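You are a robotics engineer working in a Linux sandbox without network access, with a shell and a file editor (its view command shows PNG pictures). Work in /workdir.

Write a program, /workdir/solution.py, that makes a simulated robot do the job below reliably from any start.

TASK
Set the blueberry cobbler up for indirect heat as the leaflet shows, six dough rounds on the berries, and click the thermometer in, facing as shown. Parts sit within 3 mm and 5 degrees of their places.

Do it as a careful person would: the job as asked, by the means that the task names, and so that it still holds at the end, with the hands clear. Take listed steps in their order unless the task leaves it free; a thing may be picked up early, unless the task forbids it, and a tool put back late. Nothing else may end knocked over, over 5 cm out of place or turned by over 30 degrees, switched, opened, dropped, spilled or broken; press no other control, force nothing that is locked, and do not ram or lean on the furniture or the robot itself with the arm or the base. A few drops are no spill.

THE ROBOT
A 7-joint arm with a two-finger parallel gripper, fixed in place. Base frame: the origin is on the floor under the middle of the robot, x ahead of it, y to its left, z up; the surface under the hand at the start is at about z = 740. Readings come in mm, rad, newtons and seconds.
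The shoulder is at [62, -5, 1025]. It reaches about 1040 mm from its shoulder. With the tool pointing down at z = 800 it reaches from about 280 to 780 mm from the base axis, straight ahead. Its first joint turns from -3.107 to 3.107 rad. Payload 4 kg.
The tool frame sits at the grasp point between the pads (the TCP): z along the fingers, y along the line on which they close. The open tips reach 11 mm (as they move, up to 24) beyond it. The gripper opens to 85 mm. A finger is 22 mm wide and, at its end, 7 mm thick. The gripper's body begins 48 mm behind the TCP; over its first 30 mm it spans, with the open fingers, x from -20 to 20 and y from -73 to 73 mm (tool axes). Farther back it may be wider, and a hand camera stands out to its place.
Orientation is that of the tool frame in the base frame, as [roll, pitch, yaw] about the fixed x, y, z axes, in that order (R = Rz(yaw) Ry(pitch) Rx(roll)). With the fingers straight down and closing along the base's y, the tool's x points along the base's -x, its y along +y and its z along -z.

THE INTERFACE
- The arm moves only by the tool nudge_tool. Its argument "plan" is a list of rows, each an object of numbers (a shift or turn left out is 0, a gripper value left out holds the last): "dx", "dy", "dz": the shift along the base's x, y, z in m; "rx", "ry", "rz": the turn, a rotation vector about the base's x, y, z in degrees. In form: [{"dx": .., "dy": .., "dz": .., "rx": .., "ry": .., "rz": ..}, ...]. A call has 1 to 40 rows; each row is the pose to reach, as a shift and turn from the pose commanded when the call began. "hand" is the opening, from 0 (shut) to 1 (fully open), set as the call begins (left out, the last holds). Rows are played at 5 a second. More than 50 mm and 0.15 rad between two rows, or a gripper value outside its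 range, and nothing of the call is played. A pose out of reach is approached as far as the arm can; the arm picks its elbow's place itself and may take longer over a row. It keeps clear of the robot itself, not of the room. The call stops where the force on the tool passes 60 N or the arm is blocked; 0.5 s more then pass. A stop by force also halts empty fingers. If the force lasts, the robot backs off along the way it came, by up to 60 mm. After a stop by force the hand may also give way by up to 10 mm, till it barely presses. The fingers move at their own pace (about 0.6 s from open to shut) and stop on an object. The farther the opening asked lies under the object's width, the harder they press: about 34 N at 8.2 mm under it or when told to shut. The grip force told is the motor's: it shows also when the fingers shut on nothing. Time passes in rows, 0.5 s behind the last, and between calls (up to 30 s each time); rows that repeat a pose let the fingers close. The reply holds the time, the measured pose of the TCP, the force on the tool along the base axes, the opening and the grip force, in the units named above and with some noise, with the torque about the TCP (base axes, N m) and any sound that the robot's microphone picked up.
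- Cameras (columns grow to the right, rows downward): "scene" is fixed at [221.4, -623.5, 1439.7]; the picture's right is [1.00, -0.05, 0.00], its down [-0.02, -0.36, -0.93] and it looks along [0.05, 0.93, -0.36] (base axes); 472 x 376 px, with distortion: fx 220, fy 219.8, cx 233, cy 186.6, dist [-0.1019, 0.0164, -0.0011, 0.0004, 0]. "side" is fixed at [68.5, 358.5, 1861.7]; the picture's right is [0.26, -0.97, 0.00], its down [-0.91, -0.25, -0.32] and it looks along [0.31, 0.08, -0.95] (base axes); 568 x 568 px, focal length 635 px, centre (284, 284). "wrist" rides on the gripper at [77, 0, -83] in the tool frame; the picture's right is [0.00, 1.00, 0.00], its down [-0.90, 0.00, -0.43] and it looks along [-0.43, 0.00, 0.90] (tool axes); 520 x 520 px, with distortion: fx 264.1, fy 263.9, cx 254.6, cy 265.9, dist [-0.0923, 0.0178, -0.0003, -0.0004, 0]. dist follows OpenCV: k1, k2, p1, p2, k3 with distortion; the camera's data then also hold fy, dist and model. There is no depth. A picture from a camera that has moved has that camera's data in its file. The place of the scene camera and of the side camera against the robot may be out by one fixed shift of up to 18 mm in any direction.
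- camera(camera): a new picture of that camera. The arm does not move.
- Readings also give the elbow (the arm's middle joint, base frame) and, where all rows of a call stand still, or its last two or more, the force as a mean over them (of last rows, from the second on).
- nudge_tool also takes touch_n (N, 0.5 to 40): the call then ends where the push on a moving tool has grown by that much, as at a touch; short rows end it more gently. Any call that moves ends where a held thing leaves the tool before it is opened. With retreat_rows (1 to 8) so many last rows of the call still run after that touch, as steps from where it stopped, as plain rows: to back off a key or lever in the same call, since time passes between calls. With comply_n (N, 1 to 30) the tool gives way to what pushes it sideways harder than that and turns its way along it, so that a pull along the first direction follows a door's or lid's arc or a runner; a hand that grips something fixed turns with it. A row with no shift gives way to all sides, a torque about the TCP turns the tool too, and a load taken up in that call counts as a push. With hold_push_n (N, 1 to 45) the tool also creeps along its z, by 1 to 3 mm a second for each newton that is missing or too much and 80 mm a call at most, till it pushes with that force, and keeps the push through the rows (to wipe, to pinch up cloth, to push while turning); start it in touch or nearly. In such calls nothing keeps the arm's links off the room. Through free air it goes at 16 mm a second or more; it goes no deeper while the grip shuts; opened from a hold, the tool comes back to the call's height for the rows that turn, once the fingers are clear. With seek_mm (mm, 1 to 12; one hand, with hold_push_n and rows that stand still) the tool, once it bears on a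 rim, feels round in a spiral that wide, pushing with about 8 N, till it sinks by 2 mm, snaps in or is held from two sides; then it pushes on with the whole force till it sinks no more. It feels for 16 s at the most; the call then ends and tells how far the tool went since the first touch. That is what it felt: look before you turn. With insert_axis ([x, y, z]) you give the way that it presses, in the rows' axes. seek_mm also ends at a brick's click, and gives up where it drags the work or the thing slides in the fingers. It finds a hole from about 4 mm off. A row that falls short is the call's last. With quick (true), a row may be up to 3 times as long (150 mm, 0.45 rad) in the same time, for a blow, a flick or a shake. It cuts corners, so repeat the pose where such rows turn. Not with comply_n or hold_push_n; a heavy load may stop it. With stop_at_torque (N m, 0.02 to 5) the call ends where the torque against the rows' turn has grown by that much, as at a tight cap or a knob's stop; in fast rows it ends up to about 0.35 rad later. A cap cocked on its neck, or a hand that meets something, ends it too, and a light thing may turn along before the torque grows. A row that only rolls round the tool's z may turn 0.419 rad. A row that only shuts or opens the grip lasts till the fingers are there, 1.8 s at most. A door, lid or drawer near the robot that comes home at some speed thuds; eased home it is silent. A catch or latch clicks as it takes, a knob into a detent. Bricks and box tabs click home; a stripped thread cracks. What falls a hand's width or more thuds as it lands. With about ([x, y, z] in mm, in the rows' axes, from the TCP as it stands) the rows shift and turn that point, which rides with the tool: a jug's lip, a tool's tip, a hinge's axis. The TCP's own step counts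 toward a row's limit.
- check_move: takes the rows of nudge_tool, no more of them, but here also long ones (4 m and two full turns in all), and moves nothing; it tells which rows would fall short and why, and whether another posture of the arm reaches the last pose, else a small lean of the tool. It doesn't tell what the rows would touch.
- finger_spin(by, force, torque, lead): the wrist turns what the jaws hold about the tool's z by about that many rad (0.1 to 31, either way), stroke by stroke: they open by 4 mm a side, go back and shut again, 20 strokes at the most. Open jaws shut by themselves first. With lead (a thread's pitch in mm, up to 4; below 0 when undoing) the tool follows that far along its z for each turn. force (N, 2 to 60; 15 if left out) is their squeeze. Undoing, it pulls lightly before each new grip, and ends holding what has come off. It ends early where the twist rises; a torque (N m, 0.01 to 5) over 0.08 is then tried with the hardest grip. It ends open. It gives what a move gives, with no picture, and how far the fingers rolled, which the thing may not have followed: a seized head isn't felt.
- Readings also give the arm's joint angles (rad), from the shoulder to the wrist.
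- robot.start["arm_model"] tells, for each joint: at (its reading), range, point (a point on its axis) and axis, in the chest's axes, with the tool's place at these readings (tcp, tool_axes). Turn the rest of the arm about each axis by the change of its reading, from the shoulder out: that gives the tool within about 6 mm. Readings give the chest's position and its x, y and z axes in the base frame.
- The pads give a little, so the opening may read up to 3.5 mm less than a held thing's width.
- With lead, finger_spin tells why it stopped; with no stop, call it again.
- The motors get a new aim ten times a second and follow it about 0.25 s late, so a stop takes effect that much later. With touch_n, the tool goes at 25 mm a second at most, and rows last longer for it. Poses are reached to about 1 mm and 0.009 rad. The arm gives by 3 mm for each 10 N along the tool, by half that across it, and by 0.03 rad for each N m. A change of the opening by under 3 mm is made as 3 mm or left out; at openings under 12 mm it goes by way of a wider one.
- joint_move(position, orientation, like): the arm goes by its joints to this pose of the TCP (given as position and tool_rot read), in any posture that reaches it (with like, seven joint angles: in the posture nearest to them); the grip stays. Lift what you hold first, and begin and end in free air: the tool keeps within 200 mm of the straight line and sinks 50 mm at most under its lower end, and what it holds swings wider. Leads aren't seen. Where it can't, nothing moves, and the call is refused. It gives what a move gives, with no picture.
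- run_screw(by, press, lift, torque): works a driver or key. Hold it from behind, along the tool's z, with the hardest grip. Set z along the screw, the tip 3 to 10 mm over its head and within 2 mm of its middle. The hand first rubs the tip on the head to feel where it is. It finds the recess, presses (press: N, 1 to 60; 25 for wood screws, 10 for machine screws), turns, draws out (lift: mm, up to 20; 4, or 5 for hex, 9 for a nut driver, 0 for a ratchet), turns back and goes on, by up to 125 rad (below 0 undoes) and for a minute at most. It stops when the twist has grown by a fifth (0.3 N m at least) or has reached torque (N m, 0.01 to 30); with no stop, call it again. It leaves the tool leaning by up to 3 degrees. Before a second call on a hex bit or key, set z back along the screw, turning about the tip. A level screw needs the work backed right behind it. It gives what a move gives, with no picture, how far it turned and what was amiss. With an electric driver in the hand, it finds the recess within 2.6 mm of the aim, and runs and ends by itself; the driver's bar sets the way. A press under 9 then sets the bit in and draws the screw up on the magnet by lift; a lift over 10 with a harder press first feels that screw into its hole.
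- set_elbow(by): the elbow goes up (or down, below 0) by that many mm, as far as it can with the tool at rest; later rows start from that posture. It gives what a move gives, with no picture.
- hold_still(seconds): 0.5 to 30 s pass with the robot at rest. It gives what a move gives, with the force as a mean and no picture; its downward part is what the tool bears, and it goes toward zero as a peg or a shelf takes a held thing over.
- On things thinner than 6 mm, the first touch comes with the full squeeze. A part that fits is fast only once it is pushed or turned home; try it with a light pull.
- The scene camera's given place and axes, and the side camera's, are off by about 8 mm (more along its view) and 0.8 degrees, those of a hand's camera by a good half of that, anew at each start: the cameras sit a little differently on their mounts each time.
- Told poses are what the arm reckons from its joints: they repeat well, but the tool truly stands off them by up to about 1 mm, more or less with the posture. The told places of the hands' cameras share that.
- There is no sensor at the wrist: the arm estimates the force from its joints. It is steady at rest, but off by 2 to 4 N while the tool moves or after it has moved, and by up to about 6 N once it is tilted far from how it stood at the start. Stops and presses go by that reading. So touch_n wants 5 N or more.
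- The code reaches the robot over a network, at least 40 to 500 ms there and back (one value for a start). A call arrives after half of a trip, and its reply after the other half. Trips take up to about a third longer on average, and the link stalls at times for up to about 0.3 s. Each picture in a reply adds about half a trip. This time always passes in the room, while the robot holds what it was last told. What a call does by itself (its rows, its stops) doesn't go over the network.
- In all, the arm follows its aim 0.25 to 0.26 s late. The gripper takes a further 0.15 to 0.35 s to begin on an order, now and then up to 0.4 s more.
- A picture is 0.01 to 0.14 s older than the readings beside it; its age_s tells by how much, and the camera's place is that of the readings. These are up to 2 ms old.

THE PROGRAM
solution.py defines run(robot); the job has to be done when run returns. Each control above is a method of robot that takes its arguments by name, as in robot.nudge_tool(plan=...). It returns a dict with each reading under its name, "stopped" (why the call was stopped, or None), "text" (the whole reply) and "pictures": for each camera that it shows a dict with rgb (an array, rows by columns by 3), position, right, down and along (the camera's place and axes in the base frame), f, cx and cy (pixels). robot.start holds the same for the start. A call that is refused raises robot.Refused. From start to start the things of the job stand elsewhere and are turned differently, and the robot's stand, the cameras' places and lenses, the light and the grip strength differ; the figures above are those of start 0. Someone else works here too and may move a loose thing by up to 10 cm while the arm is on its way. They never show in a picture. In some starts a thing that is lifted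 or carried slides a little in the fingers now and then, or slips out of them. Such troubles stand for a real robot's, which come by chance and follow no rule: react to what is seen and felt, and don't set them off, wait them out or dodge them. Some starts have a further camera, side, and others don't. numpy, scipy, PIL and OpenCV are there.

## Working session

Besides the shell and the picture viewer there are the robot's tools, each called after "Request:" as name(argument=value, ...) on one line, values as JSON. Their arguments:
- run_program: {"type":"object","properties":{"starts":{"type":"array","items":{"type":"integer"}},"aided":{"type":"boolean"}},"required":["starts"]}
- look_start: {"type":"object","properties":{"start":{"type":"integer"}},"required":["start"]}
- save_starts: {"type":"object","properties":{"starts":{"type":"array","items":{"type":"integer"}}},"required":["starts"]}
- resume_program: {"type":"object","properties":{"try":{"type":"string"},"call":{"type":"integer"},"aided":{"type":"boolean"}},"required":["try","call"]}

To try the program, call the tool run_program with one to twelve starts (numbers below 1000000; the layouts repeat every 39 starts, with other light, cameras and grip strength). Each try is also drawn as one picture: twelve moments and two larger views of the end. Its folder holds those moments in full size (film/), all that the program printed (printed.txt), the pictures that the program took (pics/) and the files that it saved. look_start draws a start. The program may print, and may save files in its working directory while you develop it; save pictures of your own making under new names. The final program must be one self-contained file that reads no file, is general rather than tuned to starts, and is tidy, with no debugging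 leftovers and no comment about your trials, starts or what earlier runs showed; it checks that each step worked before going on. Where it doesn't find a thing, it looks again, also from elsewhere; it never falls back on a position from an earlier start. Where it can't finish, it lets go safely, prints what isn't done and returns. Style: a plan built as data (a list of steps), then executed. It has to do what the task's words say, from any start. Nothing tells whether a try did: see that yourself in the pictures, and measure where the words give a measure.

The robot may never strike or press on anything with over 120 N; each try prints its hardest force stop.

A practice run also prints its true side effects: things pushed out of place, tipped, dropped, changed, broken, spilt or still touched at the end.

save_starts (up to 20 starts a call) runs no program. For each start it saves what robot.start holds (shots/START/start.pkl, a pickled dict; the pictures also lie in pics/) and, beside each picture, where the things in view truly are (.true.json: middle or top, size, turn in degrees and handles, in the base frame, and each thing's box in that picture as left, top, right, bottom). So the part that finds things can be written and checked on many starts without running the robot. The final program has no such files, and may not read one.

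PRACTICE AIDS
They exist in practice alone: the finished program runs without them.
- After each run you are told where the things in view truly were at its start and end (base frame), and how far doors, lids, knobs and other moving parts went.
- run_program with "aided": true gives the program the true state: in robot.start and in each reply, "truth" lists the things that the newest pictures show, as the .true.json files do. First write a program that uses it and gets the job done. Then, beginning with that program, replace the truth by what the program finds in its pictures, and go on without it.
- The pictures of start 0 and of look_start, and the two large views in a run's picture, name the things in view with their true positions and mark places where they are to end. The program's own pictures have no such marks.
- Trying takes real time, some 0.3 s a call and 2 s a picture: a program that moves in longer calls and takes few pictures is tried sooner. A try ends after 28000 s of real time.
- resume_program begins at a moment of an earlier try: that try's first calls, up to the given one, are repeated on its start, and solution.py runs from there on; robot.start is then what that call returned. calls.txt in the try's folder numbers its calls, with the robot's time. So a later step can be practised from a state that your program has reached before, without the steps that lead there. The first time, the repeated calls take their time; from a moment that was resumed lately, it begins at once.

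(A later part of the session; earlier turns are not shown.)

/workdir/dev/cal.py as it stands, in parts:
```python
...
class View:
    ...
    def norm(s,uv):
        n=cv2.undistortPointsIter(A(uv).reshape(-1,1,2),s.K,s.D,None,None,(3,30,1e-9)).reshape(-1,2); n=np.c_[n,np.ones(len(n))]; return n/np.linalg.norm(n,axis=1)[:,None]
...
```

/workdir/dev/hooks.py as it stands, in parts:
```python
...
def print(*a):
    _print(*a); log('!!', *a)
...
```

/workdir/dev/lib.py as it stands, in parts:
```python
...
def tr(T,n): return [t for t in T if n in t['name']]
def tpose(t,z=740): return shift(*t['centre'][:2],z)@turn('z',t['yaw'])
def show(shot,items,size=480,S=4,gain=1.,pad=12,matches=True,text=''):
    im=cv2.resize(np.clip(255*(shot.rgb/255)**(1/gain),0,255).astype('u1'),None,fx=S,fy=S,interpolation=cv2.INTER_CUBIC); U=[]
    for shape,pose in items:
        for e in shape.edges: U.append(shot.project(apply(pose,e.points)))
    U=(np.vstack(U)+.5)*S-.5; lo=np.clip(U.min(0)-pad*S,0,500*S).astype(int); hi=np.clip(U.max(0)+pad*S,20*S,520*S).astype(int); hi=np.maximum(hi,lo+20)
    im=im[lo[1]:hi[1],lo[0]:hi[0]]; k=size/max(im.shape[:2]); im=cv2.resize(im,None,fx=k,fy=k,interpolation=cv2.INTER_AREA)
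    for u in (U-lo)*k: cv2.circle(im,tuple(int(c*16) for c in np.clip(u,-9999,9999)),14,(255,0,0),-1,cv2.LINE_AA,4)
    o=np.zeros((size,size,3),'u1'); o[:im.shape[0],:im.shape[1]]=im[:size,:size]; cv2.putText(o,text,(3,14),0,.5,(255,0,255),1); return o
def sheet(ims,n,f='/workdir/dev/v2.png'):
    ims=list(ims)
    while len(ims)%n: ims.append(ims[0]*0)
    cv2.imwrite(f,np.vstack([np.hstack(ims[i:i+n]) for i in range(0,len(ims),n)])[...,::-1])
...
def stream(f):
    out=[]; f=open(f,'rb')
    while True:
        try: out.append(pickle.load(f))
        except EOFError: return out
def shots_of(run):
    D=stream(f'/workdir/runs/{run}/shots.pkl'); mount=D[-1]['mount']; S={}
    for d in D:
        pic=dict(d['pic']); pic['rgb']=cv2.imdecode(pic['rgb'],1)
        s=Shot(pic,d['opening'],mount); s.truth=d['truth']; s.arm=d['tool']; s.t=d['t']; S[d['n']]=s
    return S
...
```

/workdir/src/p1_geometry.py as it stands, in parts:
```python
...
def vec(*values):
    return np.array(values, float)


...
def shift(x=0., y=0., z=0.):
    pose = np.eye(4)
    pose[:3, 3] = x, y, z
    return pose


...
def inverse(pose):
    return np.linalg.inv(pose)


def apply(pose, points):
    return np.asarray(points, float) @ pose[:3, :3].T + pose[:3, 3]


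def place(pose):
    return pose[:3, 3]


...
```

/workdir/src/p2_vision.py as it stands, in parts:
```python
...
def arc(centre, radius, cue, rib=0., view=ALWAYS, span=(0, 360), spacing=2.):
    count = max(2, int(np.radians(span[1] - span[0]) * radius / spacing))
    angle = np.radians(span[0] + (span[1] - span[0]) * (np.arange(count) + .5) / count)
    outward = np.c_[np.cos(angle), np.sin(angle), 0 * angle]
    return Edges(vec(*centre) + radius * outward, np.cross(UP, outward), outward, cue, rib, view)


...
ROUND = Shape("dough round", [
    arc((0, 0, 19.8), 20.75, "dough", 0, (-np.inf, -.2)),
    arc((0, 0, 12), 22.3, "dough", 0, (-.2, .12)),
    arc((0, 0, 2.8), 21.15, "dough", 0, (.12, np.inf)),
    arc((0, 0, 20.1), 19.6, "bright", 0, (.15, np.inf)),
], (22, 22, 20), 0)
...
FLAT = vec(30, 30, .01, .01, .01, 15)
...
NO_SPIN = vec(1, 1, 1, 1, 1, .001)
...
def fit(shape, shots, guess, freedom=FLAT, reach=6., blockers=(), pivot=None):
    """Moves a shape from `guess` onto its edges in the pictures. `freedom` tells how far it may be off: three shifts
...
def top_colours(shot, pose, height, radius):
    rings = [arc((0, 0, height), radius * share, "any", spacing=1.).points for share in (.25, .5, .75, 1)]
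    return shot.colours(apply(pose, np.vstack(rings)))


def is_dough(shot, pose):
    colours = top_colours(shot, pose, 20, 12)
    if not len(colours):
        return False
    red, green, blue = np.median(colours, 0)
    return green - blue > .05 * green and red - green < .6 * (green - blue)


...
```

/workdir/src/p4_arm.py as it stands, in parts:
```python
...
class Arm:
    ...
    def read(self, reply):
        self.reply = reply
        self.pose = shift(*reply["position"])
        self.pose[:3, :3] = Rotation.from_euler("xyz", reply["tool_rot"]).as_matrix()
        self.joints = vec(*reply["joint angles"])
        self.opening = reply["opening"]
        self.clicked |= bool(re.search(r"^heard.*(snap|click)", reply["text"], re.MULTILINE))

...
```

Request:
resume_program(try="031_start13", call=95, aided=true)

```text
start 13: the program ran to its end; ended at 989 s after 548 calls; force stops 0; side effects: none; picture: runs/032_start13/film.png
truly, at the start (base frame, mm): iron baking grate middle [539.0, -450.0, 757.0], turned 177.0 degrees; heat shield middle [845.0, -406.0, 750.0], turned 99.0 degrees; wire trivet middle [148.0, -507.0, 755.0], turned -112.0 degrees; blueberry dish middle [201.0, -260.0, 766.0], turned 178.0 degrees; dough round middle [646.0, -198.0, 758.0], turned -60.0 degrees; dough round middle [626.0, -276.0, 758.0], turned 67.0 degrees; dough round middle [542.0, -170.0, 756.0], turned 73.0 degrees; dough round middle [378.0, -268.0, 750.0], turned 96.0 degrees; dough round middle [716.0, -199.0, 750.0], turned -81.0 degrees; dough round middle [555.0, -279.0, 758.0], turned -157.0 degrees; grate thermometer middle [876.0, -224.0, 748.0], turned -117.0 degrees; gas valve middle [-50.0, -435.0, 764.0], turned -146.0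 degrees; gas valve middle [-50.0, -365.0, 764.0], turned -163.0 degrees; gas valve middle [-50.0, -295.0, 764.0], turned 180.0 degrees
truly, at the end (base frame, mm): iron baking grate middle [539.0, -450.0, 757.0], turned 177.0 degrees; heat shield middle [554.0, -450.0, 767.0], turned 177.0 degrees; wire trivet middle [553.0, -451.0, 776.0], turned 178.0 degrees; blueberry dish middle [553.0, -451.0, 817.0], turned -2.0 degrees; dough round middle [646.0, -200.0, 758.0], turned -61.0 degrees; dough round middle [624.0, -276.0, 758.0], turned 67.0 degrees; dough round middle [542.0, -170.0, 756.0], turned 70.0 degrees; dough round middle [379.0, -271.0, 750.0], turned 95.0 degrees; dough round middle [715.0, -199.0, 750.0], turned -81.0 degrees; dough round middle [555.0, -279.0, 758.0], turned -154.0 degrees; grate thermometer middle [876.0, -224.0, 748.0], turned -117.0 degrees; floured board middle [555.0, -244.0, 744.0], turned -180.0 degrees; wooden block middle [785.0, -225.0, 751.0], turned -180.0 degrees; leaflet middle [524.0, -711.0, 873.0], turned -176.0 degrees
```

```bash
cd /workdir; grep "EXP" runs/032_start13/log.txt | cut -c1-200; cat > dev/t32.py <<'EOF'
exec(open('/workdir/dev/lib.py').read())
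S=shots_of(sys.argv[1]); H=stream(f'/workdir/runs/{sys.argv[1]}/holds.pkl')
H=[h for h in H if h['name']=='dough round']
sheet([show(S[h['n']],[(ROUND,h['expected'])],size=300,pad=40,text=str(h['n'])) for h in H[::int(sys.argv[2])]],5)
EOF
python3 dev/t32.py 032_start13 6
```

```text
EXP 0 [ 542.7 -172.9  744.4] 41.50 lean 0 
  EXP 40.8/3.3(1.8)>40.8/2.0>40.8/1.9 #3 0.25 [0. 0. 1.] t20
  EXP 41.6/1.4(1.9)>41.6/1.4>41.6/1.8 #4 0.33 [1. 1. 3.] t20
  EXP 41.9/1.3(1.7)>41.9/0.9>41.9/0.8 #5 0.29 [ 0. -0.  1.] t20
  EXP 41.3/1.3(1.7)>41.6/1.9>41.6/1.3 #6 0.33 [1. 0. 2.] t19
  EXP 41.6/1.3(1.6)>41.6/1.4>41.6/1.2 #7 0.30 [ 0. -0.  1.] t19
  EXP 41.3/1.7(1.5)>41.3/1.8>41.3/1.5 #8 0.36 [0. 0. 2.] t19
  EXP 41.6/2.0(1.7)>41.6/0.6>41.6/1.1 #9 0.31 [ 0. -0.  1.] t19
  EXP 41.3/2.1(1.6)>41.3/1.4>41.3/1.5 #10 0.36 [1. 0. 1.] t20
  EXP 41.3/0.9(1.9)>41.3/1.4>41.3/1.5 #11 0.39 [ 1. -0.  2.] t19
  EXP 41.3/1.9(1.9)>41.3/1.5>41.3/1.7 #12 0.35 [1. 0. 1.] t20
EXP support 13 0.49
EXP 1 [ 645.5 -198.7  747.8] 42.30 lean 0 
  EXP 42.4/0.7(1.6)>42.4/0.1>42.4/0.3 #16 0.59 [ 1. -0. -0.] t0
  EXP 42.9/0.9(1.6)>42.9/0.8>42.9/0.6 #17 0.63 [1. 0. 0.] t0
  EXP 42.4/0.1!(2.1)+42.9/0.0>42.9/1.1>42.9/0.2 #18 0.62 [ 1. -0.  0.] t0
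  EXP 42.9/0.1!(2.0)+42.9/0.1>42.9/0.1>42.9/0.9 #19 0.64 [ 0.  0. -0.] t0
  EXP 42.9/0.0!(2.1)+42.9/0.3>42.9/0.8>43.2/0.6 #20 0.58 [1. 0. 1.] t1
  EXP 42.9/0.0!(1.9)+43.2/0.6>43.2/0.4>43.2/0.7 #21 0.62 [ 1. -0. -0.] t1
  EXP 42.4/1.2(1.7)>42.4/1.1>42.4/0.2 #22 0.60 [ 1.  1. -0.] t0
  EXP 42.4/0.2(1.6)>42.4/0.3>42.4/1.4 #23 0.63 [ 1.  0. -1.] t0
  EXP 42.9/0.6(1.7)>42.9/0.0>42.9/0.7 #24 0.60 [2. 0. 0.] t0
  EXP 42.9/0.2!(2.0)+42.9/0.4>42.9/0.6>42.9/0.3 #25 0.55 [1. 0. 0.] t0
EXP support 26 0.75
EXP 2 [ 715.6 -199.4  739.8] 41.50 lean 0 
  EXP 40.8/1.4(1.8)>40.8/1.2>40.8/1.2 #29 0.40 [ 0.  0. -1.] t0
  EXP 41.3/1.6(1.8)>41.3/1.5>41.3/1.4 #30 0.41 [ 0. -0. -0.] t0
  EXP 41.3/1.5(1.9)>40.8/1.2>40.8/1.3 #31 0.48 [-0. -0.  1.] t0
  EXP 41.3/1.1(1.8)>40.8/1.3>40.8/1.6 #32 0.46 [1. 0. 0.] t1
  EXP 40.8/1.2(1.6)>40.8/1.1>40.8/1.9 #33 0.41 [ 0.  0. -0.] t0
  EXP 41.3/2.1(1.5)>41.3/1.3>41.3/1.4 #34 0.45 [ 1.  1. -0.] t0
  EXP 40.8/1.6(1.9)>40.8/0.9>40.8/1.1 #35 0.40 [1. 0. 0.] t1
  EXP 41.3/1.5(1.9)>41.3/1.7>41.3/1.5 #36 0.43 [ 0. -0. -0.] t1
  EXP 40.8/1.4(1.8)>40.8/1.5>40.8/1.3 #37 0.41 [ 1. -0. -0.] t1
  EXP 41.3/1.1(1.7)>41.3/1.3>41.3/1.4 #38 0.47 [ 0. -0.  0.] t0
EXP support 39 0.73
EXP 3 [ 377.2 -268.5  739.8] 42.30 lean 0 
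  EXP 42.9/0.1!(2.0)+43.2/0.2>43.2/0.0>43.2/0.7 #42 0.60 [0. 1. 1.] t0
  EXP 42.9/0.0!(2.0)+42.9/0.7>42.9/0.0>42.9/0.4 #43 0.53 [ 2.  0. -0.] t0
  EXP 42.9/0.1!(2.4)+43.2/0.3>43.2/0.7>42.9/0.3 #44 0.57 [2. 1. 0.] t0
  EXP 42.9/0.0!(1.8)+43.2/0.7>43.2/0.2>43.2/0.2 #45 0.54 [ 2. -0.  1.] t0
  EXP 42.9/0.0!(2.1)+43.2/0.2>43.2/0.4>43.2/0.8 #46 0.56 [ 2.  0. -0.] t0
  EXP 42.4/1.1(1.7)>42.4/0.6>42.4/0.7 #47 0.51 [ 2.  0. -0.] t0
  EXP 42.4/0.8(1.7)>42.4/0.5>42.4/0.1 #48 0.49 [2. 1. 0.] t0
  EXP 42.9/0.9(1.6)>42.9/0.5>42.9/0.1 #49 0.52 [2. 1. 0.] t0
  EXP 41.3/2.1(1.5)>41.3/1.0>41.3/1.4 #50 0.41 [ 2. -0.  0.] t0
  EXP 42.9/0.0!(2.0)+42.9/1.1>42.9/0.5>42.9/0.1 #51 0.51 [ 3. -0.  1.] t0
EXP support 52 0.33
EXP 4 [ 625.5 -276.8  747.8] 41.50 lean 0 
  EXP 40.8/1.5(1.9)>40.8/1.0>40.8/1.3 #55 0.45 [-0.  0. -1.] t0
  EXP 40.8/1.5(1.6)>40.8/1.9>40.8/1.6 #56 0.45 [-0. -0.  0.] t0
  EXP 41.9/1.2(1.6)>41.9/1.0>41.9/1.3 #57 0.57 [ 0.  0. -1.] t0
  EXP 40.8/1.2(1.6)>40.8/1.5>40.8/1.9 #58 0.38 [-1.  1.  1.] t0
  EXP 41.3/1.5(1.7)>41.3/0.7>40.8/1.6 #59 0.36 [-0.  0. -1.] t0
  EXP 40.8/1.8(1.9)>40.8/1.2>40.8/1.4 #60 0.41 [-1.  1.  1.] t0
  EXP 40.8/1.3(1.7)>40.8/1.6>40.8/1.3 #61 0.45 [-1.  1. -1.] t0
  EXP 41.3/1.7(1.8)>41.3/1.4>41.3/1.0 #62 0.43 [-1.  0. -1.] t1
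  EXP 41.3/1.5(1.9)>41.3/1.1>41.3/1.0 #63 0.46 [-0.  0.  1.] t0
  EXP 41.3/1.4(1.5)>41.3/1.2>41.3/1.8 #64 0.43 [-1.  0. -0.] t0
EXP support 65 0.76
EXP 5 [ 554.6 -279.6  747.8] 42.30 lean 0 
  EXP 42.4/1.3(1.7)>42.4/0.7>42.4/0.9 #68 0.60 [ 1.  0. -1.] t0
  EXP 42.9/1.5(1.6)>42.9/1.0>42.4/0.9 #69 0.66 [0. 1. 0.] t0
  EXP 42.9/0.9(1.7)>42.9/0.9>42.9/0.8 #70 0.60 [-0. -0.  1.] t0
  EXP 43.2/0.2(1.7)>43.2/0.7>43.2/0.2 #71 0.65 [-0.  0. -0.] t0
  EXP 42.4/0.6(1.8)>42.4/0.8>42.4/0.9 #72 0.63 [1. 0. 0.] t1
  EXP 42.9/1.2(1.6)>42.9/1.4>42.9/1.1 #73 0.69 [ 0. -0.  1.] t0
  EXP 42.9/0.8(1.6)>42.9/0.4>42.9/0.1 #74 0.65 [ 0. -0.  0.] t0
  EXP 43.2/1.0(1.6)>43.2/0.7>43.2/0.8 #75 0.63 [0. 1. 1.] t0
  EXP 42.4/0.8(1.7)>42.4/1.0>42.4/0.2 #76 0.60 [ 0.  0. -0.] t0
  EXP 42.9/1.2(1.7)>42.9/1.3>42.9/2.1 #77 0.59 [-0. -0. -0.] t0
EXP support 78 0.78
```

View /workdir/dev/v2.png

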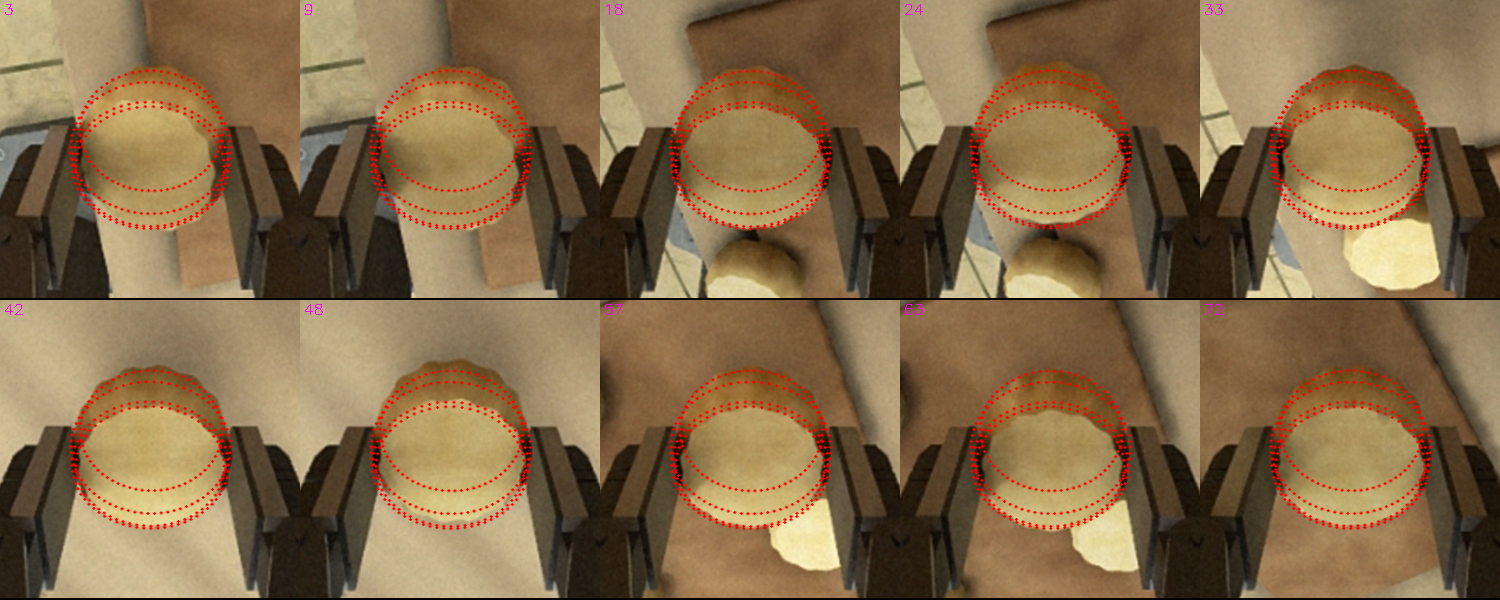

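```bash
cd /workdir
cat > dev/t33.py <<'EOF'
exec(open('/workdir/dev/lib.py').read())
S=shots_of(sys.argv[1]); H=[h for h in stream(f'/workdir/runs/{sys.argv[1]}/holds.pkl') if h['name']=='dough round']
for k in (1,.95,.92,.88):
    sh=ROUND._replace(edges=[e._replace(points=e.points*(1,k,1)) for e in ROUND.edges]); R=[]
    for h in H:
        s=S[h['n']]; f=fit(sh,[s],h['expected'],vec(5,1,.01,.01,.01,.001),12.)
        t=min(tr(s.truth,'round'),key=lambda t:np.linalg.norm(place(h['expected'])-t['centre']))
        e=apply(inverse(f.pose),t['centre'])-(0,0,10)
        R.append((f.support,*e))
    R=np.array(R); print(k,'support',np.percentile(R[:,0],[0,10,50,100]),'err mean',R[10:,1:].mean(0),'sd',R[10:,1:].std(0))
# negatives: shots with nothing held
sh=ROUND._replace(edges=[e._replace(points=e.points*(1,.92,1)) for e in ROUND.edges])
rel=inverse(S[H[20]['n']].arm)@H[20]['expected']; N=[]
for run in sys.argv[1:]:
    S2=shots_of(run); held={h['n'] for h in stream(f'/workdir/runs/{run}/holds.pkl')}
    for n,s in S2.items():
        if n not in held and 45<s.opening<62: N.append(fit(sh,[s],s.arm@rel,vec(5,1,.01,.01,.01,.001),12.).support)
print(len(N),np.percentile(N,[0,50,75,90,97,100]))
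EOF
python3 dev/t33.py 032_start13 031_start5 031_start11 031_start12
```

```text
1 support [0.16 0.24 0.33 0.63] err mean [0.1  0.46 0.02] sd [0.6  0.54 0.47]
0.95 support [0.2  0.27 0.43 0.62] err mean [0.01 0.62 0.02] sd [0.52 0.34 0.47]
0.92 support [0.19 0.27 0.44 0.57] err mean [-0.03  0.55  0.02] sd [0.52 0.35 0.47]
0.88 support [0.2  0.28 0.4  0.53] err mean [-0.06  0.32  0.02] sd [0.52 0.45 0.47]
114 [0.   0.07 0.13 0.17 0.21 0.25]
```

```bash
cd /workdir; sed -n '/back right/,$p' runs/031_start5/log.txt | grep -v "seek\|way" | cut -c1-170 | head -60; echo; sed -n '/the dish on/,/front middle/p' runs/031_start1{1,2}/log.txt runs/031_start9/log.txt| grep -v "seek\|way" | cut -c1-190
```

```text
== the back right dough round t 427.30
  #56 top dough round [224.3 487.4 745.7] tilt 7.3 err [ 0.9  0.2 -1.4] yaw 0.0 truetilt 22
  grip dough round lean 0 (0.00 0.91)
  near 0.69 (2.12 1.47)
  #57 near dough round [224.7 487.1 745.7] tilt 5.3 err [ 1.1  0.3 -1.3] yaw 0.0 truetilt 22
  shut 36.70 7.50 (-0.40 0.90 -2.00) [0.2 0.1 0.4]
    nudge 463.80 stopped in row 3: the force on the tool changed by ()  (4.58 0.22) (-1.60 -0.80 -0.50) 36.70 7.40
  lowered [0. 0. 0.] [1.3 0.4 3.4] -0.50 36.70 7.40
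  #58 down 0.42 0.01 err [-1.  -0.8 -4.8] yaw 0.0 truetilt 18
  grate 0.90 (0.32 0.02)
  #59 sits dough round (56 28) 0.83 miss 1.11 [0.7 0. ] err [-0.1 -0.   1.2] yaw 0.0 truetilt 0
== the thermometer clicked in, facing the front t 473.20
  #61 top thermometer [227.3 546.4 748.7] tilt 0.0 err [0.5 0.5 0.7] yaw -0.1 truetilt 91
  grip thermometer lean 50 (0 0.59)
  near 0.84 (0.67 2.35)
  #62 near thermometer [227.4 546.5 748.7] tilt 0.0 err [0.7 0.5 0.7] yaw 0.2 truetilt 91
  shut 45.90 34.70 (-2.40 -0.30 1.90) [-0.5 -0.2  0.4]
  #63 hold (0.78 False [-0.1  0.1  0.8] [ 0.   0.6 -0.7]) 45.90 34.90 err [0.9 0.3 1.7] yaw -0.3 truetilt 91
  #64 hold (0.94 False [ 0.4 -0.7 -1.1] [ 0.1 -2.1 -0.4]) 45.90 34.70 err [-0.4  0.8  0.3] yaw -19.8 truetilt 1
  socket 0.80 [-0.2 -1.3 -0. ] False
    nudge 532.00 stopped in row 10: the force on the tool changed b ()  (2.37 0.07) (-1.40 0.90 -0.10) 45.90 34.80
  touch [ 0.6 -0.1  2.3]
  worked in [0.6 0.4 2.1] (-3.00 -1.90 6.50)
  #65 hold (0.62 False [ 0.2 -0.8 -0.4] [ 0.2 -0.5  0.8]) 45.90 34.80 err [0.3 0.8 0.5] yaw 70.8 truetilt 0
  tip [ 0.5  0.6 -8. ] 0.86
  shut 14.00 34.90 (-1.50 0.70 1.50) [ 1.  -0.  -0.5]
  press 111.06 (-0.20 0.30 5.20)
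  press 108.56 (0.20 0.20 4.30)
  press 107.86 (0.40 0.30 5.50)
  press 107.36 (0.10 -0.40 8.40)
  press 106.86 (-0.90 -0.30 10.60)
  press 106.16 (-1.40 -1.40 13.60)
  press 105.66 (-2.10 -2.30 16.90)
    nudge 573.90 None (heard: snap)  (2.01 0.13) (-0.70 -3.10 12.10) 14.00 34.90
  press 101.66 (-0.70 -3.10 12.10)
== the last look over the cobbler t 580.00
  grate 0.89 (0.46 0.01)
== None t 589.30
!! Done.

== the dish on the trivet t 139.20
  #20 top dish [ 279.7 -269.3  740.1] tilt 0.0 err [-1.3 -0.3  0.1] yaw -0.0 truetilt 0
  grip dish lean 13 (0.00 0.24)
  near 0.81 (1.71 1.13)
  #21 near dish [ 279.7 -269.3  740.1] tilt 0.0 err [-1.3 -0.3  0.1] yaw -0.0 truetilt 0
  shut 3.50 32.90 (1.00 -2.10 5.00) [ 0.4 -1.1  0.7]
    nudge 161.20 stopped in row 6: the held thing left the tool; th ()  (1.24 0.82) (0.90 0.70 1.40) 0.00 26.30
  lost 0.00 26.30
!! Trouble with the dish on the trivet: the dish isn't in the fingers.
  #23 top dish [ 280.  -265.2  740.1] tilt 0.0 err [-1.  -0.2  0.1] yaw -0.0 truetilt 0
  grip dish lean 13 (0.00 0.24)
  near 0.01 (0.83 0.32)
!! Trouble with the dish on the trivet: the dish isn't where it was.
  #26 top dish [ 356.  -276.8  740.1] tilt 0.0 err [-1.   0.2  0.1] yaw -0.1 truetilt 0
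  grip dish lean 13 (0.00 0.24)
  near 0.79 (1.52 0.77)
  #27 near dish [ 356.  -276.8  740.1] tilt 0.0 err [-1.   0.2  0.1] yaw -0.1 truetilt 0
  shut 4.00 32.30 (1.30 1.70 3.70) [-0.7 -0.2  0.5]
    nudge 199.50 stopped in row 6: the held thing left the tool; th ()  (0.42 0.53) (0.40 1.30 1.10) 0.00 28.60
  lost 0.00 28.60
!! Trouble with the dish on the trivet: the dish isn't in the fingers.
  #29 top dish [ 356.4 -277.5  740.1] tilt 0.0 err [-0.6  0.5  0.1] yaw 0.2 truetilt 0
  grip dish lean 13 (0.00 0.24)
  near 0.81 (1.52 0.73)
  #30 near dish [ 356.4 -277.5  740.1] tilt 0.0 err [-0.6  0.5  0.1] yaw 0.2 truetilt 0
  shut 3.50 32.80 (0.50 2.50 5.50) [-0.6  0.2  0.6]
  #31 hold (0.79 False [ 0.2 -0.7 -0.5] [-0.5  0.2 -0.1]) 3.50 31.90 err [-0.5  1.5 -0.4] yaw 0.2 truetilt 1
  #32 hold (0.75 False [ 0.7 -0.8 -0.1] [-0.3  0.2 -0.3]) 3.50 32.90 err [ 0.2  0.7 -0.2] yaw 0.1 truetilt 1
  lowered [-1.2 -0.6 -0.3] [ 0.3 -0.4 -0. ] 0.90 3.50 32.40
  grate 0.91 (0.21 0.09)
  #33 sits dish (0 0) 0.94 miss 1.59 [-0.5  0.2] err [-0.9  0.2  1.5] yaw -0.4 truetilt 0
== the front middle dough round t 238.10
== the dish on the trivet t 121.30
  #20 top dish [296.8 108.8 739.3] tilt 0.0 err [ 0.8 -1.2 -0.7] yaw 0.4 truetilt 0
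  grip dish lean 13 (0.00 0.26)
  near 0.81 (0.76 0.71)
  #21 near dish [296.8 108.8 739.3] tilt 0.0 err [ 0.8 -1.2 -0.7] yaw 0.4 truetilt 0
  shut 3.60 35.70 (0.60 2.00 4.00) [ 2.2 -0.3  1.2]
  #22 hold (0.67 False [ 0.1 -0.5 -0.1] [-0.8  0.1 -0.3]) 3.60 35.70 err [ 0.7 -1.3 -1.7] yaw 0.5 truetilt 1
  #23 hold (0.79 False [-1.1 -0.4 -0.6] [-0.9 -0.3 -0.2]) 3.60 35.60 err [-1.   0.6 -1.2] yaw -0.2 truetilt 1
  lowered [-0.1  1.2 -1.5] [ 0.6 -0.1 -0.7] -1.30 3.60 35.10
  grate 0.94 (0.14 0.02)
  #24 sits dish (0 0) 0.92 miss 3.90 [ 1.5 -3.2] err [ 0.1 -0.4  0.4] yaw 0.2 truetilt 0
  #25 top dish [500.1 372.3 790.5] tilt 0.0 err [ 0.1 -0.7 -0.5] yaw 0.3 truetilt 0
  grip dish lean 13 (0.00 0.07)
  near 0.79 (1.85 0.70)
  #26 near dish [500.1 372.3 790.5] tilt 0.0 err [ 0.1 -0.7 -0.5] yaw 0.3 truetilt 0
  shut 3.60 34.90 (0.10 0.30 6.60) [0.8 0.6 1.1]
  #27 hold (0.80 False [ 0.8 -0.2 -0. ] [-0.9  0.1 -0.1]) 3.60 35.20 err [-0.4  0.  -0.4] yaw 0.5 truetilt 1
  #28 hold (0.74 False [ 1.5 -0.2  0.4] [-1.   0.1 -0.2]) 3.60 35.30 err [-0.6  1.1 -1. ] yaw 0.1 truetilt 1
  lowered [-0.7 -1.7 -0.7] [0.8 0.3 0. ] 1.90 3.60 36.10
  grate 0.91 (0.40 0.01)
  #29 sits dish (0 0) 0.91 miss 2.64 [ 1.6 -0.1] err [-0.1 -0.5  0.6] yaw -0.1 truetilt 0
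  #30 top dish [500.  375.1 790.5] tilt 0.0 err [-0.  -0.9 -0.5] yaw -0.1 truetilt 0
  grip dish lean 13 (0.00 0.06)
  near 0.86 (2.52 0.75)
  #31 near dish [500.  375.1 790.5] tilt 0.0 err [-0.  -0.9 -0.5] yaw -0.1 truetilt 0
  shut 3.60 35.50 (-2.10 1.10 1.70) [-0.  -0.   0.8]
  #32 hold (0.84 False [ 1.8 -0.3  0.4] [-0.6  0.3 -0.3]) 3.60 36.10 err [-0.4  0.3 -1.2] yaw 0.2 truetilt 1
  #33 hold (0.75 False [ 2.5 -0.4 -0.4] [-0.4 -0.  -0.1]) 3.60 35.50 err [-1.3  1.3 -0.6] yaw -0.5 truetilt 1
  lowered [-0.  -2.6 -0.7] [ 0.9 -0.2 -0.2] 1.20 3.60 35.00
  grate 0.91 (0.35 0.02)
  #34 sits dish (0 0) 0.81 miss 1.99 [ 0.8 -1.6] err [-0.1 -0.9 -0.5] yaw -0.0 truetilt 0
== the front middle dough round t 224.20
== the dish on the trivet t 129.70
  #21 top dish [441.8  42.6 739.7] tilt 0.0 err [-0.2  0.6 -0.3] yaw 0.1 truetilt 0
  grip dish lean 13 (0.00 0.24)
  near 0.83 (2.32 0.21)
  #22 near dish [441.8  42.6 739.7] tilt 0.0 err [-0.2  0.6 -0.3] yaw 0.1 truetilt 0
  shut 3.60 34.40 (0.30 0.10 2.20) [0.3 0.3 0.8]
  #23 hold (0.77 False [ 0.7  0.1 -0.7] [ 0.   0.7 -0.1]) 3.60 34.40 err [ 0.9 -0.5 -1. ] yaw 0.3 truetilt 1
  #24 hold (0.68 False [ 0.5 -0.8  1.5] [-1.6  0.5 -0.5]) 3.60 34.50 err [-0.9  0.8 -1.8] yaw 0.9 truetilt 1
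  lowered [-0.6 -0.9  1.6] [-0.   1.  -0.9] -0.90 3.60 34.20
  grate 0.90 (0.39 0.00)
  #25 sits dish (0 0) 0.93 miss 2.94 [2.1 1.6] err [ 0.4  0.4 -0.1] yaw -0.2 truetilt 0
  #26 top dish [587.2 400.4 790.9] tilt 0.0 err [ 0.2  0.4 -0.1] yaw -0.1 truetilt 0
  grip dish lean 13 (0.00 0.09)
  near 0.78 (2.51 0.73)
  #27 near dish [587.2 400.4 790.9] tilt 0.0 err [ 0.2  0.4 -0.1] yaw -0.1 truetilt 0
  shut 3.60 34.00 (-1.90 -0.90 1.40) [-0.3 -0.5  0.3]
  #28 hold (0.73 False [-0.  -0.9  0.7] [-0.6 -0.2 -0.3]) 3.60 34.50 err [-1.6  0.7 -0.7] yaw 0.1 truetilt 1
  #29 hold (0.65 False [ 0.6 -0.8  1.8] [-1.1  0.2 -0.6]) 3.60 34.70 err [-0.9  2.  -1.3] yaw 0.6 truetilt 1
  lowered [-0.3 -1.5  0.7] [-0.2  0.1 -0.3] -1.50 3.60 34.70
  grate 0.91 (0.36 0.04)
  #30 sits dish (0 0) 0.86 miss 2.05 [-0.1 -0.4] err [-0.1 -0.8 -0.1] yaw -0.3 truetilt 0
== the front middle dough round t 210.60
```

```bash
cd /workdir; cat dev/rep.py; python3 dev/rep.py 031_start5 | tail -5; for s in 12 9 5 11 13; do echo start $s; grep "sits" runs/031_start$s/log.txt | grep -v "round" | cut -c1-150; done; grep sits runs/031_start5/log.txt | grep round
```

```text
"""rep.py RUNPREFIX [-v]: compact report of runs"""
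import glob,sys,re,pickle,numpy as np,os
np.set_printoptions(precision=1,suppress=True,linewidth=200)
for d in sorted(glob.glob('/workdir/runs/'+sys.argv[1]+'*')):
    if not os.path.exists(d+'/log.txt'): print(d,'no log'); continue
    L=open(d+'/log.txt').read().splitlines(); print('#####',d[14:],L[-2][:60] if len(L)>1 else '')
    step=''; RS=[]
    for l in L:
        show=False
        if l.startswith('=='): step=l[3:28]; moves=0; continue
        m=re.search(r'err \[(.*?)\]',l); e=np.array(m.group(1).split(),float) if m else None
        if l.startswith('  shut') and 33<float(l.split()[1])<43: RS.append(l.split()[1][:-1]+'/'+l.split()[2][:-1])
        if l.startswith('!!') and 'Done' not in l or re.search('nudge|lost|elbow|refused|poke',l) and 'snap' not in l and not ('nudge' in l and 'thermo' in step and 'changed' in l): show=True
        if ' hold ' in l and ('True' in l or 'None' in l or (e is not None and abs(e).max()>3)): show=True
        if re.search(r'#\d+ near',l) and e is not None and abs(e).max()>2: show=True
        if ' sits ' in l and float(l.split('miss ')[1].split()[0])>2.1: show=True
        if '  grip ' in l and (max(map(float,l.split('(')[1].strip(')').split()))>1.5): show=True
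        if ' down ' in l and abs(float(l.split()[3]))>1.7: show=True
        if '  way ' in l and float(l.split()[-1])<10: show=True
        if '  tip ' in l: show=True
        if 'snap' in l: print('  snap',l.split('(')[3][:-1])
        if show: print(step[4:].ljust(20),l.strip()[:150])

    print('  rounds',*RS)
    f=open(d+'/shots.pkl','rb')
    while True:
        try: last=pickle.load(f)
        except EOFError: break
    T=last['truth']; g=[t for t in T if 'baking' in t['name']]
    if g:
        g=g[0]; a=np.radians(g['yaw']); R=np.array([[np.cos(a),np.sin(a)],[-np.sin(a),np.cos(a)]]); out=[]
        for t in T:
            p=R@(np.array(t['centre'])-g['centre'])[:2]+(14,0); k=t['name'].split()[-1]
            if k=='round': p=p-(np.clip(np.round(p[0]/56),-1,1)*56,np.sign(p[1])*28)
            elif k=='thermometer': p=p-(144.5,-78)
            elif k not in('shield','trivet','dish'): continue
            out.append('%s %.1f z%d'%(k[:3],np.hypot(*p),t['centre'][2])+('' if k=='round' else ' a%d'%((t['yaw']-g['yaw']+(180 if k[1]=='h' and k[0]=='t' else 90))%(360 if k=='thermometer' else 180)-(180 if k=='thermometer' else 90))))
        print('  END',' | '.join(out))
back right dough roun nudge 463.80 stopped in row 3: the force on the tool changed by ()  (4.58 0.22) (-1.60 -0.80 -0.50) 36.70 7.40
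thermometer clicked i tip [ 0.5  0.6 -8. ] 0.86
  snap -0.70 -3.10 12.10) 14.00 34.9
  rounds 36.4/6.1 37.2/7.6 36.4/6.2 36.7/5.8 36.4/6.2 36.7/7.5
  END shi 1.0 z767 a0 | tri 1.0 z776 a-1 | dis 1.0 z817 a0 | rou 1.4 z835 | rou 0.0 z835 | rou 0.0 z835 | rou 3.6 z835 | rou 2.2 z835 | rou 0.0 z835 | the 1.1 z798 a0
start 12
  #14 sits heat shield (0 0) 0.96 miss 0.75 [-0.1 -0.7] err [ 0.2 -0.4 -0.3] yaw -0.1 truetilt 0
  #19 sits trivet (0 0) 0.90 miss 2.02 [-0.2 -2. ] err [ 0.3 -1.6 -0.5] yaw 0.2 truetilt 0
  #24 sits dish (0 0) 0.92 miss 3.90 [ 1.5 -3.2] err [ 0.1 -0.4  0.4] yaw 0.2 truetilt 0
  #29 sits dish (0 0) 0.91 miss 2.64 [ 1.6 -0.1] err [-0.1 -0.5  0.6] yaw -0.1 truetilt 0
  #34 sits dish (0 0) 0.81 miss 1.99 [ 0.8 -1.6] err [-0.1 -0.9 -0.5] yaw -0.0 truetilt 0
start 9
  #15 sits heat shield (0 0) 0.98 miss 1.50 [1.  1.1] err [-0.1  0.7  0.1] yaw 0.5 truetilt 0
  #20 sits trivet (0 0) 0.89 miss 1.23 [0.2 1.2] err [-0.3  0.7 -0.1] yaw 0.1 truetilt 0
  #25 sits dish (0 0) 0.93 miss 2.94 [2.1 1.6] err [ 0.4  0.4 -0.1] yaw -0.2 truetilt 0
  #30 sits dish (0 0) 0.86 miss 2.05 [-0.1 -0.4] err [-0.1 -0.8 -0.1] yaw -0.3 truetilt 0
  #38 sits dish (0 0) 0.86 miss 1.55 [-0.1 -0.2] err [ 0.2 -0.6 -0.1] yaw -0.1 truetilt 0
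start 5
  #14 sits heat shield (0 0) 0.97 miss 0.54 [-0.5 -0.2] err [ 0.  -0.2  1.4] yaw -0.5 truetilt 0
  #19 sits trivet (0 0) 0.90 miss 0.54 [-0.5  0.2] err [-0.1  0.   1.2] yaw 0.7 truetilt 0
  #24 sits dish (0 0) 0.90 miss 1.29 [ 0.2 -0.7] err [-0.2 -0.7  2.6] yaw -0.4 truetilt 0
start 11
  #14 sits heat shield (0 0) 0.96 miss 0.42 [0.4 0.1] err [-0.4  0.2  0.5] yaw 0.2 truetilt 0
  #19 sits trivet (0 0) 0.77 miss 1.44 [-0.5  1.2] err [-1.2  0.5  0.3] yaw -0.0 truetilt 0
  #33 sits dish (0 0) 0.94 miss 1.59 [-0.5  0.2] err [-0.9  0.2  1.5] yaw -0.4 truetilt 0
  #48 sits dish (0 0) 0.90 miss 0.93 [-0.3  0.4] err [-1.3  0.4  1.9] yaw -0.1 truetilt 0
  #58 sits dish (0 0) 0.88 miss 1.64 [-0.1  0.2] err [-0.7  0.6  1.9] yaw -0.5 truetilt 0
start 13
  #20 sits heat shield (0 0) 0.98 miss 1.24 [1.1 0.5] err [-0.2 -0.2  0.2] yaw 0.3 truetilt 0
  #25 sits trivet (0 0) 0.85 miss 1.33 [-0.1  0.3] err [-0.4  0.4 -0. ] yaw -0.4 truetilt 0
  #30 sits dish (0 0) 0.90 miss 1.48 [-0.5 -1. ] err [-0.1 -1.   1.8] yaw -0.6 truetilt 0
  #34 sits dough round (0 -28) 0.93 miss 1.27 [-1.  -0.8] err [-0.5  0.5  1.2] yaw 0.0 truetilt 0
  #39 sits dough round (-56 -28) 0.82 miss 1.78 [1.7 0.1] err [-0.5 -0.6  1.2] yaw 0.0 truetilt 0
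  #44 sits dough round (56 -28) 0.82 miss 1.10 [ 0.3 -1.1] err [ 0.4 -0.2  1.2] yaw 0.0 truetilt 0
  #49 sits dough round (0 28) 0.87 miss 1.30 [-0.4 -1.2] err [ 0.1 -0.3  1.2] yaw 0.0 truetilt 0
  #54 sits dough round (-56 28) 0.83 miss 0.74 [ 0.5 -0.4] err [-0.7 -0.6  1.2] yaw 0.0 truetilt 0
  #59 sits dough round (56 28) 0.83 miss 1.11 [0.7 0. ] err [-0.1 -0.   1.2] yaw 0.0 truetilt 0
```

```bash
cd /workdir; cat > dev/t34.py <<'EOF'
exec(open('/workdir/dev/lib.py').read())
S=shots_of('031_start5'); N=sorted(S)
for n in (34,39,44,49,54,59,N[-1]):
    s=S[n]; g=tr(s.truth,'baking')[0]; G=tpose(g)
    print(n,g['centre'],g['yaw'],[(apply(inverse(G),t['centre'])[:2]+(14,0)).round(1).tolist() for t in tr(s.truth,'round') if t['centre'][2]>800])
s=S[N[-1]]
P=[fit(ROUND,[s],G@shift(x-14,y,86.4),FLAT*NO_SPIN) for x in(-56,0,56) for y in (-28,28)]
print([( (apply(inverse(G),place(p.pose))[:2]+(14,0)).round(1).tolist(),round(p.support,2)) for p in P])
sheet([show(s,[(ROUND,p.pose) for p in P],size=700,pad=40)],1)
EOF
python3 dev/t34.py
```

```text
34 [505.0, 402.0, 757.0] -90.0 [[0.0, -28.0]]
39 [505.0, 402.0, 757.0] -90.0 [[-58.0, -25.0], [0.0, -28.0]]
44 [505.0, 402.0, 757.0] -90.0 [[56.0, -28.0], [-58.0, -25.0], [0.0, -28.0]]
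49 [505.0, 402.0, 757.0] -90.0 [[0.0, 28.0], [56.0, -28.0], [-58.0, -25.0], [0.0, -28.0]]
54 [505.0, 402.0, 757.0] -90.0 [[0.0, 28.0], [56.0, -28.0], [-58.0, -25.0], [-57.0, 30.0], [0.0, -28.0]]
59 [505.0, 402.0, 757.0] -90.0 [[55.0, 29.0], [0.0, 28.0], [56.0, -28.0], [-58.0, -25.0], [-57.0, 30.0], [0.0, -28.0]]
66 [505.0, 402.0, 757.0] -90.0 [[55.0, 29.0], [0.0, 28.0], [56.0, -28.0], [-58.0, -25.0], [-57.0, 30.0], [0.0, -28.0]]
[([-57.2, -25.4], np.float64(0.86)), ([-56.4, 29.5], np.float64(0.88)), ([-0.3, -28.6], np.float64(0.96)), ([0.2, 28.1], np.float64(0.81)), ([55.9, -27.9], np.float64(0.77)), ([55.6, 28.7], np.float64(0.79))]
```

```bash
cd /workdir; cat > dev/t33.py <<'EOF'
exec(open('/workdir/dev/lib.py').read())
S=shots_of(sys.argv[1]); H=[h for h in stream(f'/workdir/runs/{sys.argv[1]}/holds.pkl') if h['name']=='dough round']
rel=inverse(S[H[20]['n']].arm)@H[20]['expected']; NEG=[]
for run in sys.argv[1:]:
    S2=shots_of(run); held={h['n'] for h in stream(f'/workdir/runs/{run}/holds.pkl')}
    NEG+=[s for n,s in S2.items() if n not in held and 45<s.opening<62]
def V(c1,c2,c3,w=45):
    return ROUND._replace(edges=[arc((0,0,20.1),19.6,c1,span=(-w,w),spacing=1.),arc((0,0,2.8),21.15,c2,span=(-w,w),spacing=1.),arc((0,0,19.8),20.75,c3,span=(180-w,180+w),spacing=1.)])
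for key in (('bright','dough','dough'),('bright','any','any'),('bright','any','dough'),('bright','dough','dough',60),('bright','any','any',60)):
    sh=V(*key); R=[]
    for h in H:
        s=S[h['n']]; f=fit(sh,[s],h['expected'],vec(5,1,.01,.01,.01,.001),12.)
        t=min(tr(s.truth,'round'),key=lambda t:np.linalg.norm(place(h['expected'])-t['centre']))
        e=apply(inverse(f.pose),t['centre'])-(0,0,10)
        R.append((f.support,*e))
    R=np.array(R); N=[fit(sh,[s],s.arm@rel,vec(5,1,.01,.01,.01,.001),12.).support for s in NEG]
    print(key,'support',np.percentile(R[:,0],[0,10,50,100]),'err mean',R[10:,1:].mean(0),'sd',R[10:,1:].std(0),'neg',np.percentile(N,[50,90,97,100]))
EOF
python3 dev/t33.py 032_start13 031_start5 031_start11 031_start12
```

```text
('bright', 'dough', 'dough') support [0.17 0.25 0.36 0.61] err mean [0.06 0.57 0.02] sd [0.57 0.46 0.47] neg [0.09 0.24 0.28 0.35]
('bright', 'any', 'any') support [0.37 0.43 0.52 0.65] err mean [-0.41  0.42  0.02] sd [0.62 0.34 0.47] neg [0.13 0.31 0.35 0.41]
('bright', 'any', 'dough') support [0.31 0.36 0.52 0.65] err mean [-0.48  0.39  0.02] sd [0.56 0.37 0.47] neg [0.11 0.26 0.33 0.36]
('bright', 'dough', 'dough', 60) support [0.24 0.26 0.34 0.63] err mean [0.03 0.59 0.02] sd [0.59 0.68 0.47] neg [0.08 0.21 0.23 0.31]
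('bright', 'any', 'any', 60) support [0.35 0.41 0.51 0.61] err mean [-0.38  0.66  0.02] sd [0.62 0.41 0.47] neg [0.13 0.27 0.33 0.37]
```

```bash
cd /workdir; cat > dev/t33.py <<'EOF'
exec(open('/workdir/dev/lib.py').read())
S=shots_of(sys.argv[1]); H=[h for h in stream(f'/workdir/runs/{sys.argv[1]}/holds.pkl') if h['name']=='dough round']
rel=inverse(S[H[20]['n']].arm)@H[20]['expected']; NEG=[]
for run in sys.argv[1:]:
    S2=shots_of(run); held={h['n'] for h in stream(f'/workdir/runs/{run}/holds.pkl')}
    NEG+=[s for n,s in S2.items() if n not in held and 45<s.opening<62]
def V(c1,c2,c3,w=45):
    return ROUND._replace(edges=[arc((0,0,20.1),19.6,c1,span=(-w,w),spacing=1.),arc((0,0,2.8),21.15,c2,span=(-w,w),spacing=1.),arc((0,0,19.8),20.75,c3,span=(180-w,180+w),spacing=1.)])
def col(s,p):
    r,g,b=np.median(top_colours(s,p,20,12),0); return (g-b)/g,(r-g)/(g-b)
print(np.percentile([col(S[h['n']],h['expected']) for h in H],[0,10,50,90,100],axis=0).T)
print(np.percentile([col(s,s.arm@rel) for s in NEG],[0,10,50,90,100],axis=0).T)
print(np.mean([is_dough(S[h['n']],h['expected']) for h in H]),np.mean([is_dough(s,s.arm@rel) for s in NEG]))
sh=V('bright','any','any')
for fr in (vec(5,1,.01,.01,.01,.001),vec(3,.5,3,1,8,.001)):
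  print(np.percentile([fit(sh,[S[h['n']]],h['expected'],fr,12.).support for h in H],[0,10,50]),np.percentile([fit(sh,[s],s.arm@rel,fr,12.).support for s in NEG],[50,75,90,97,100]))
EOF
python3 dev/t33.py 032_start13 031_start5 031_start11 031_start12
```

```text
[[0.35 0.35 0.37 0.39 0.39]
 [0.37 0.38 0.46 0.49 0.5 ]]
[[-0.05  0.07  0.23  0.33  0.36]
 [-0.91  0.1   0.7   0.99 50.04]]
1.0 0.35964912280701755
[0.37 0.43 0.52] [0.13 0.24 0.31 0.35 0.41]
[0.34 0.38 0.7 ] [0.18 0.29 0.37 0.46 0.65]
```

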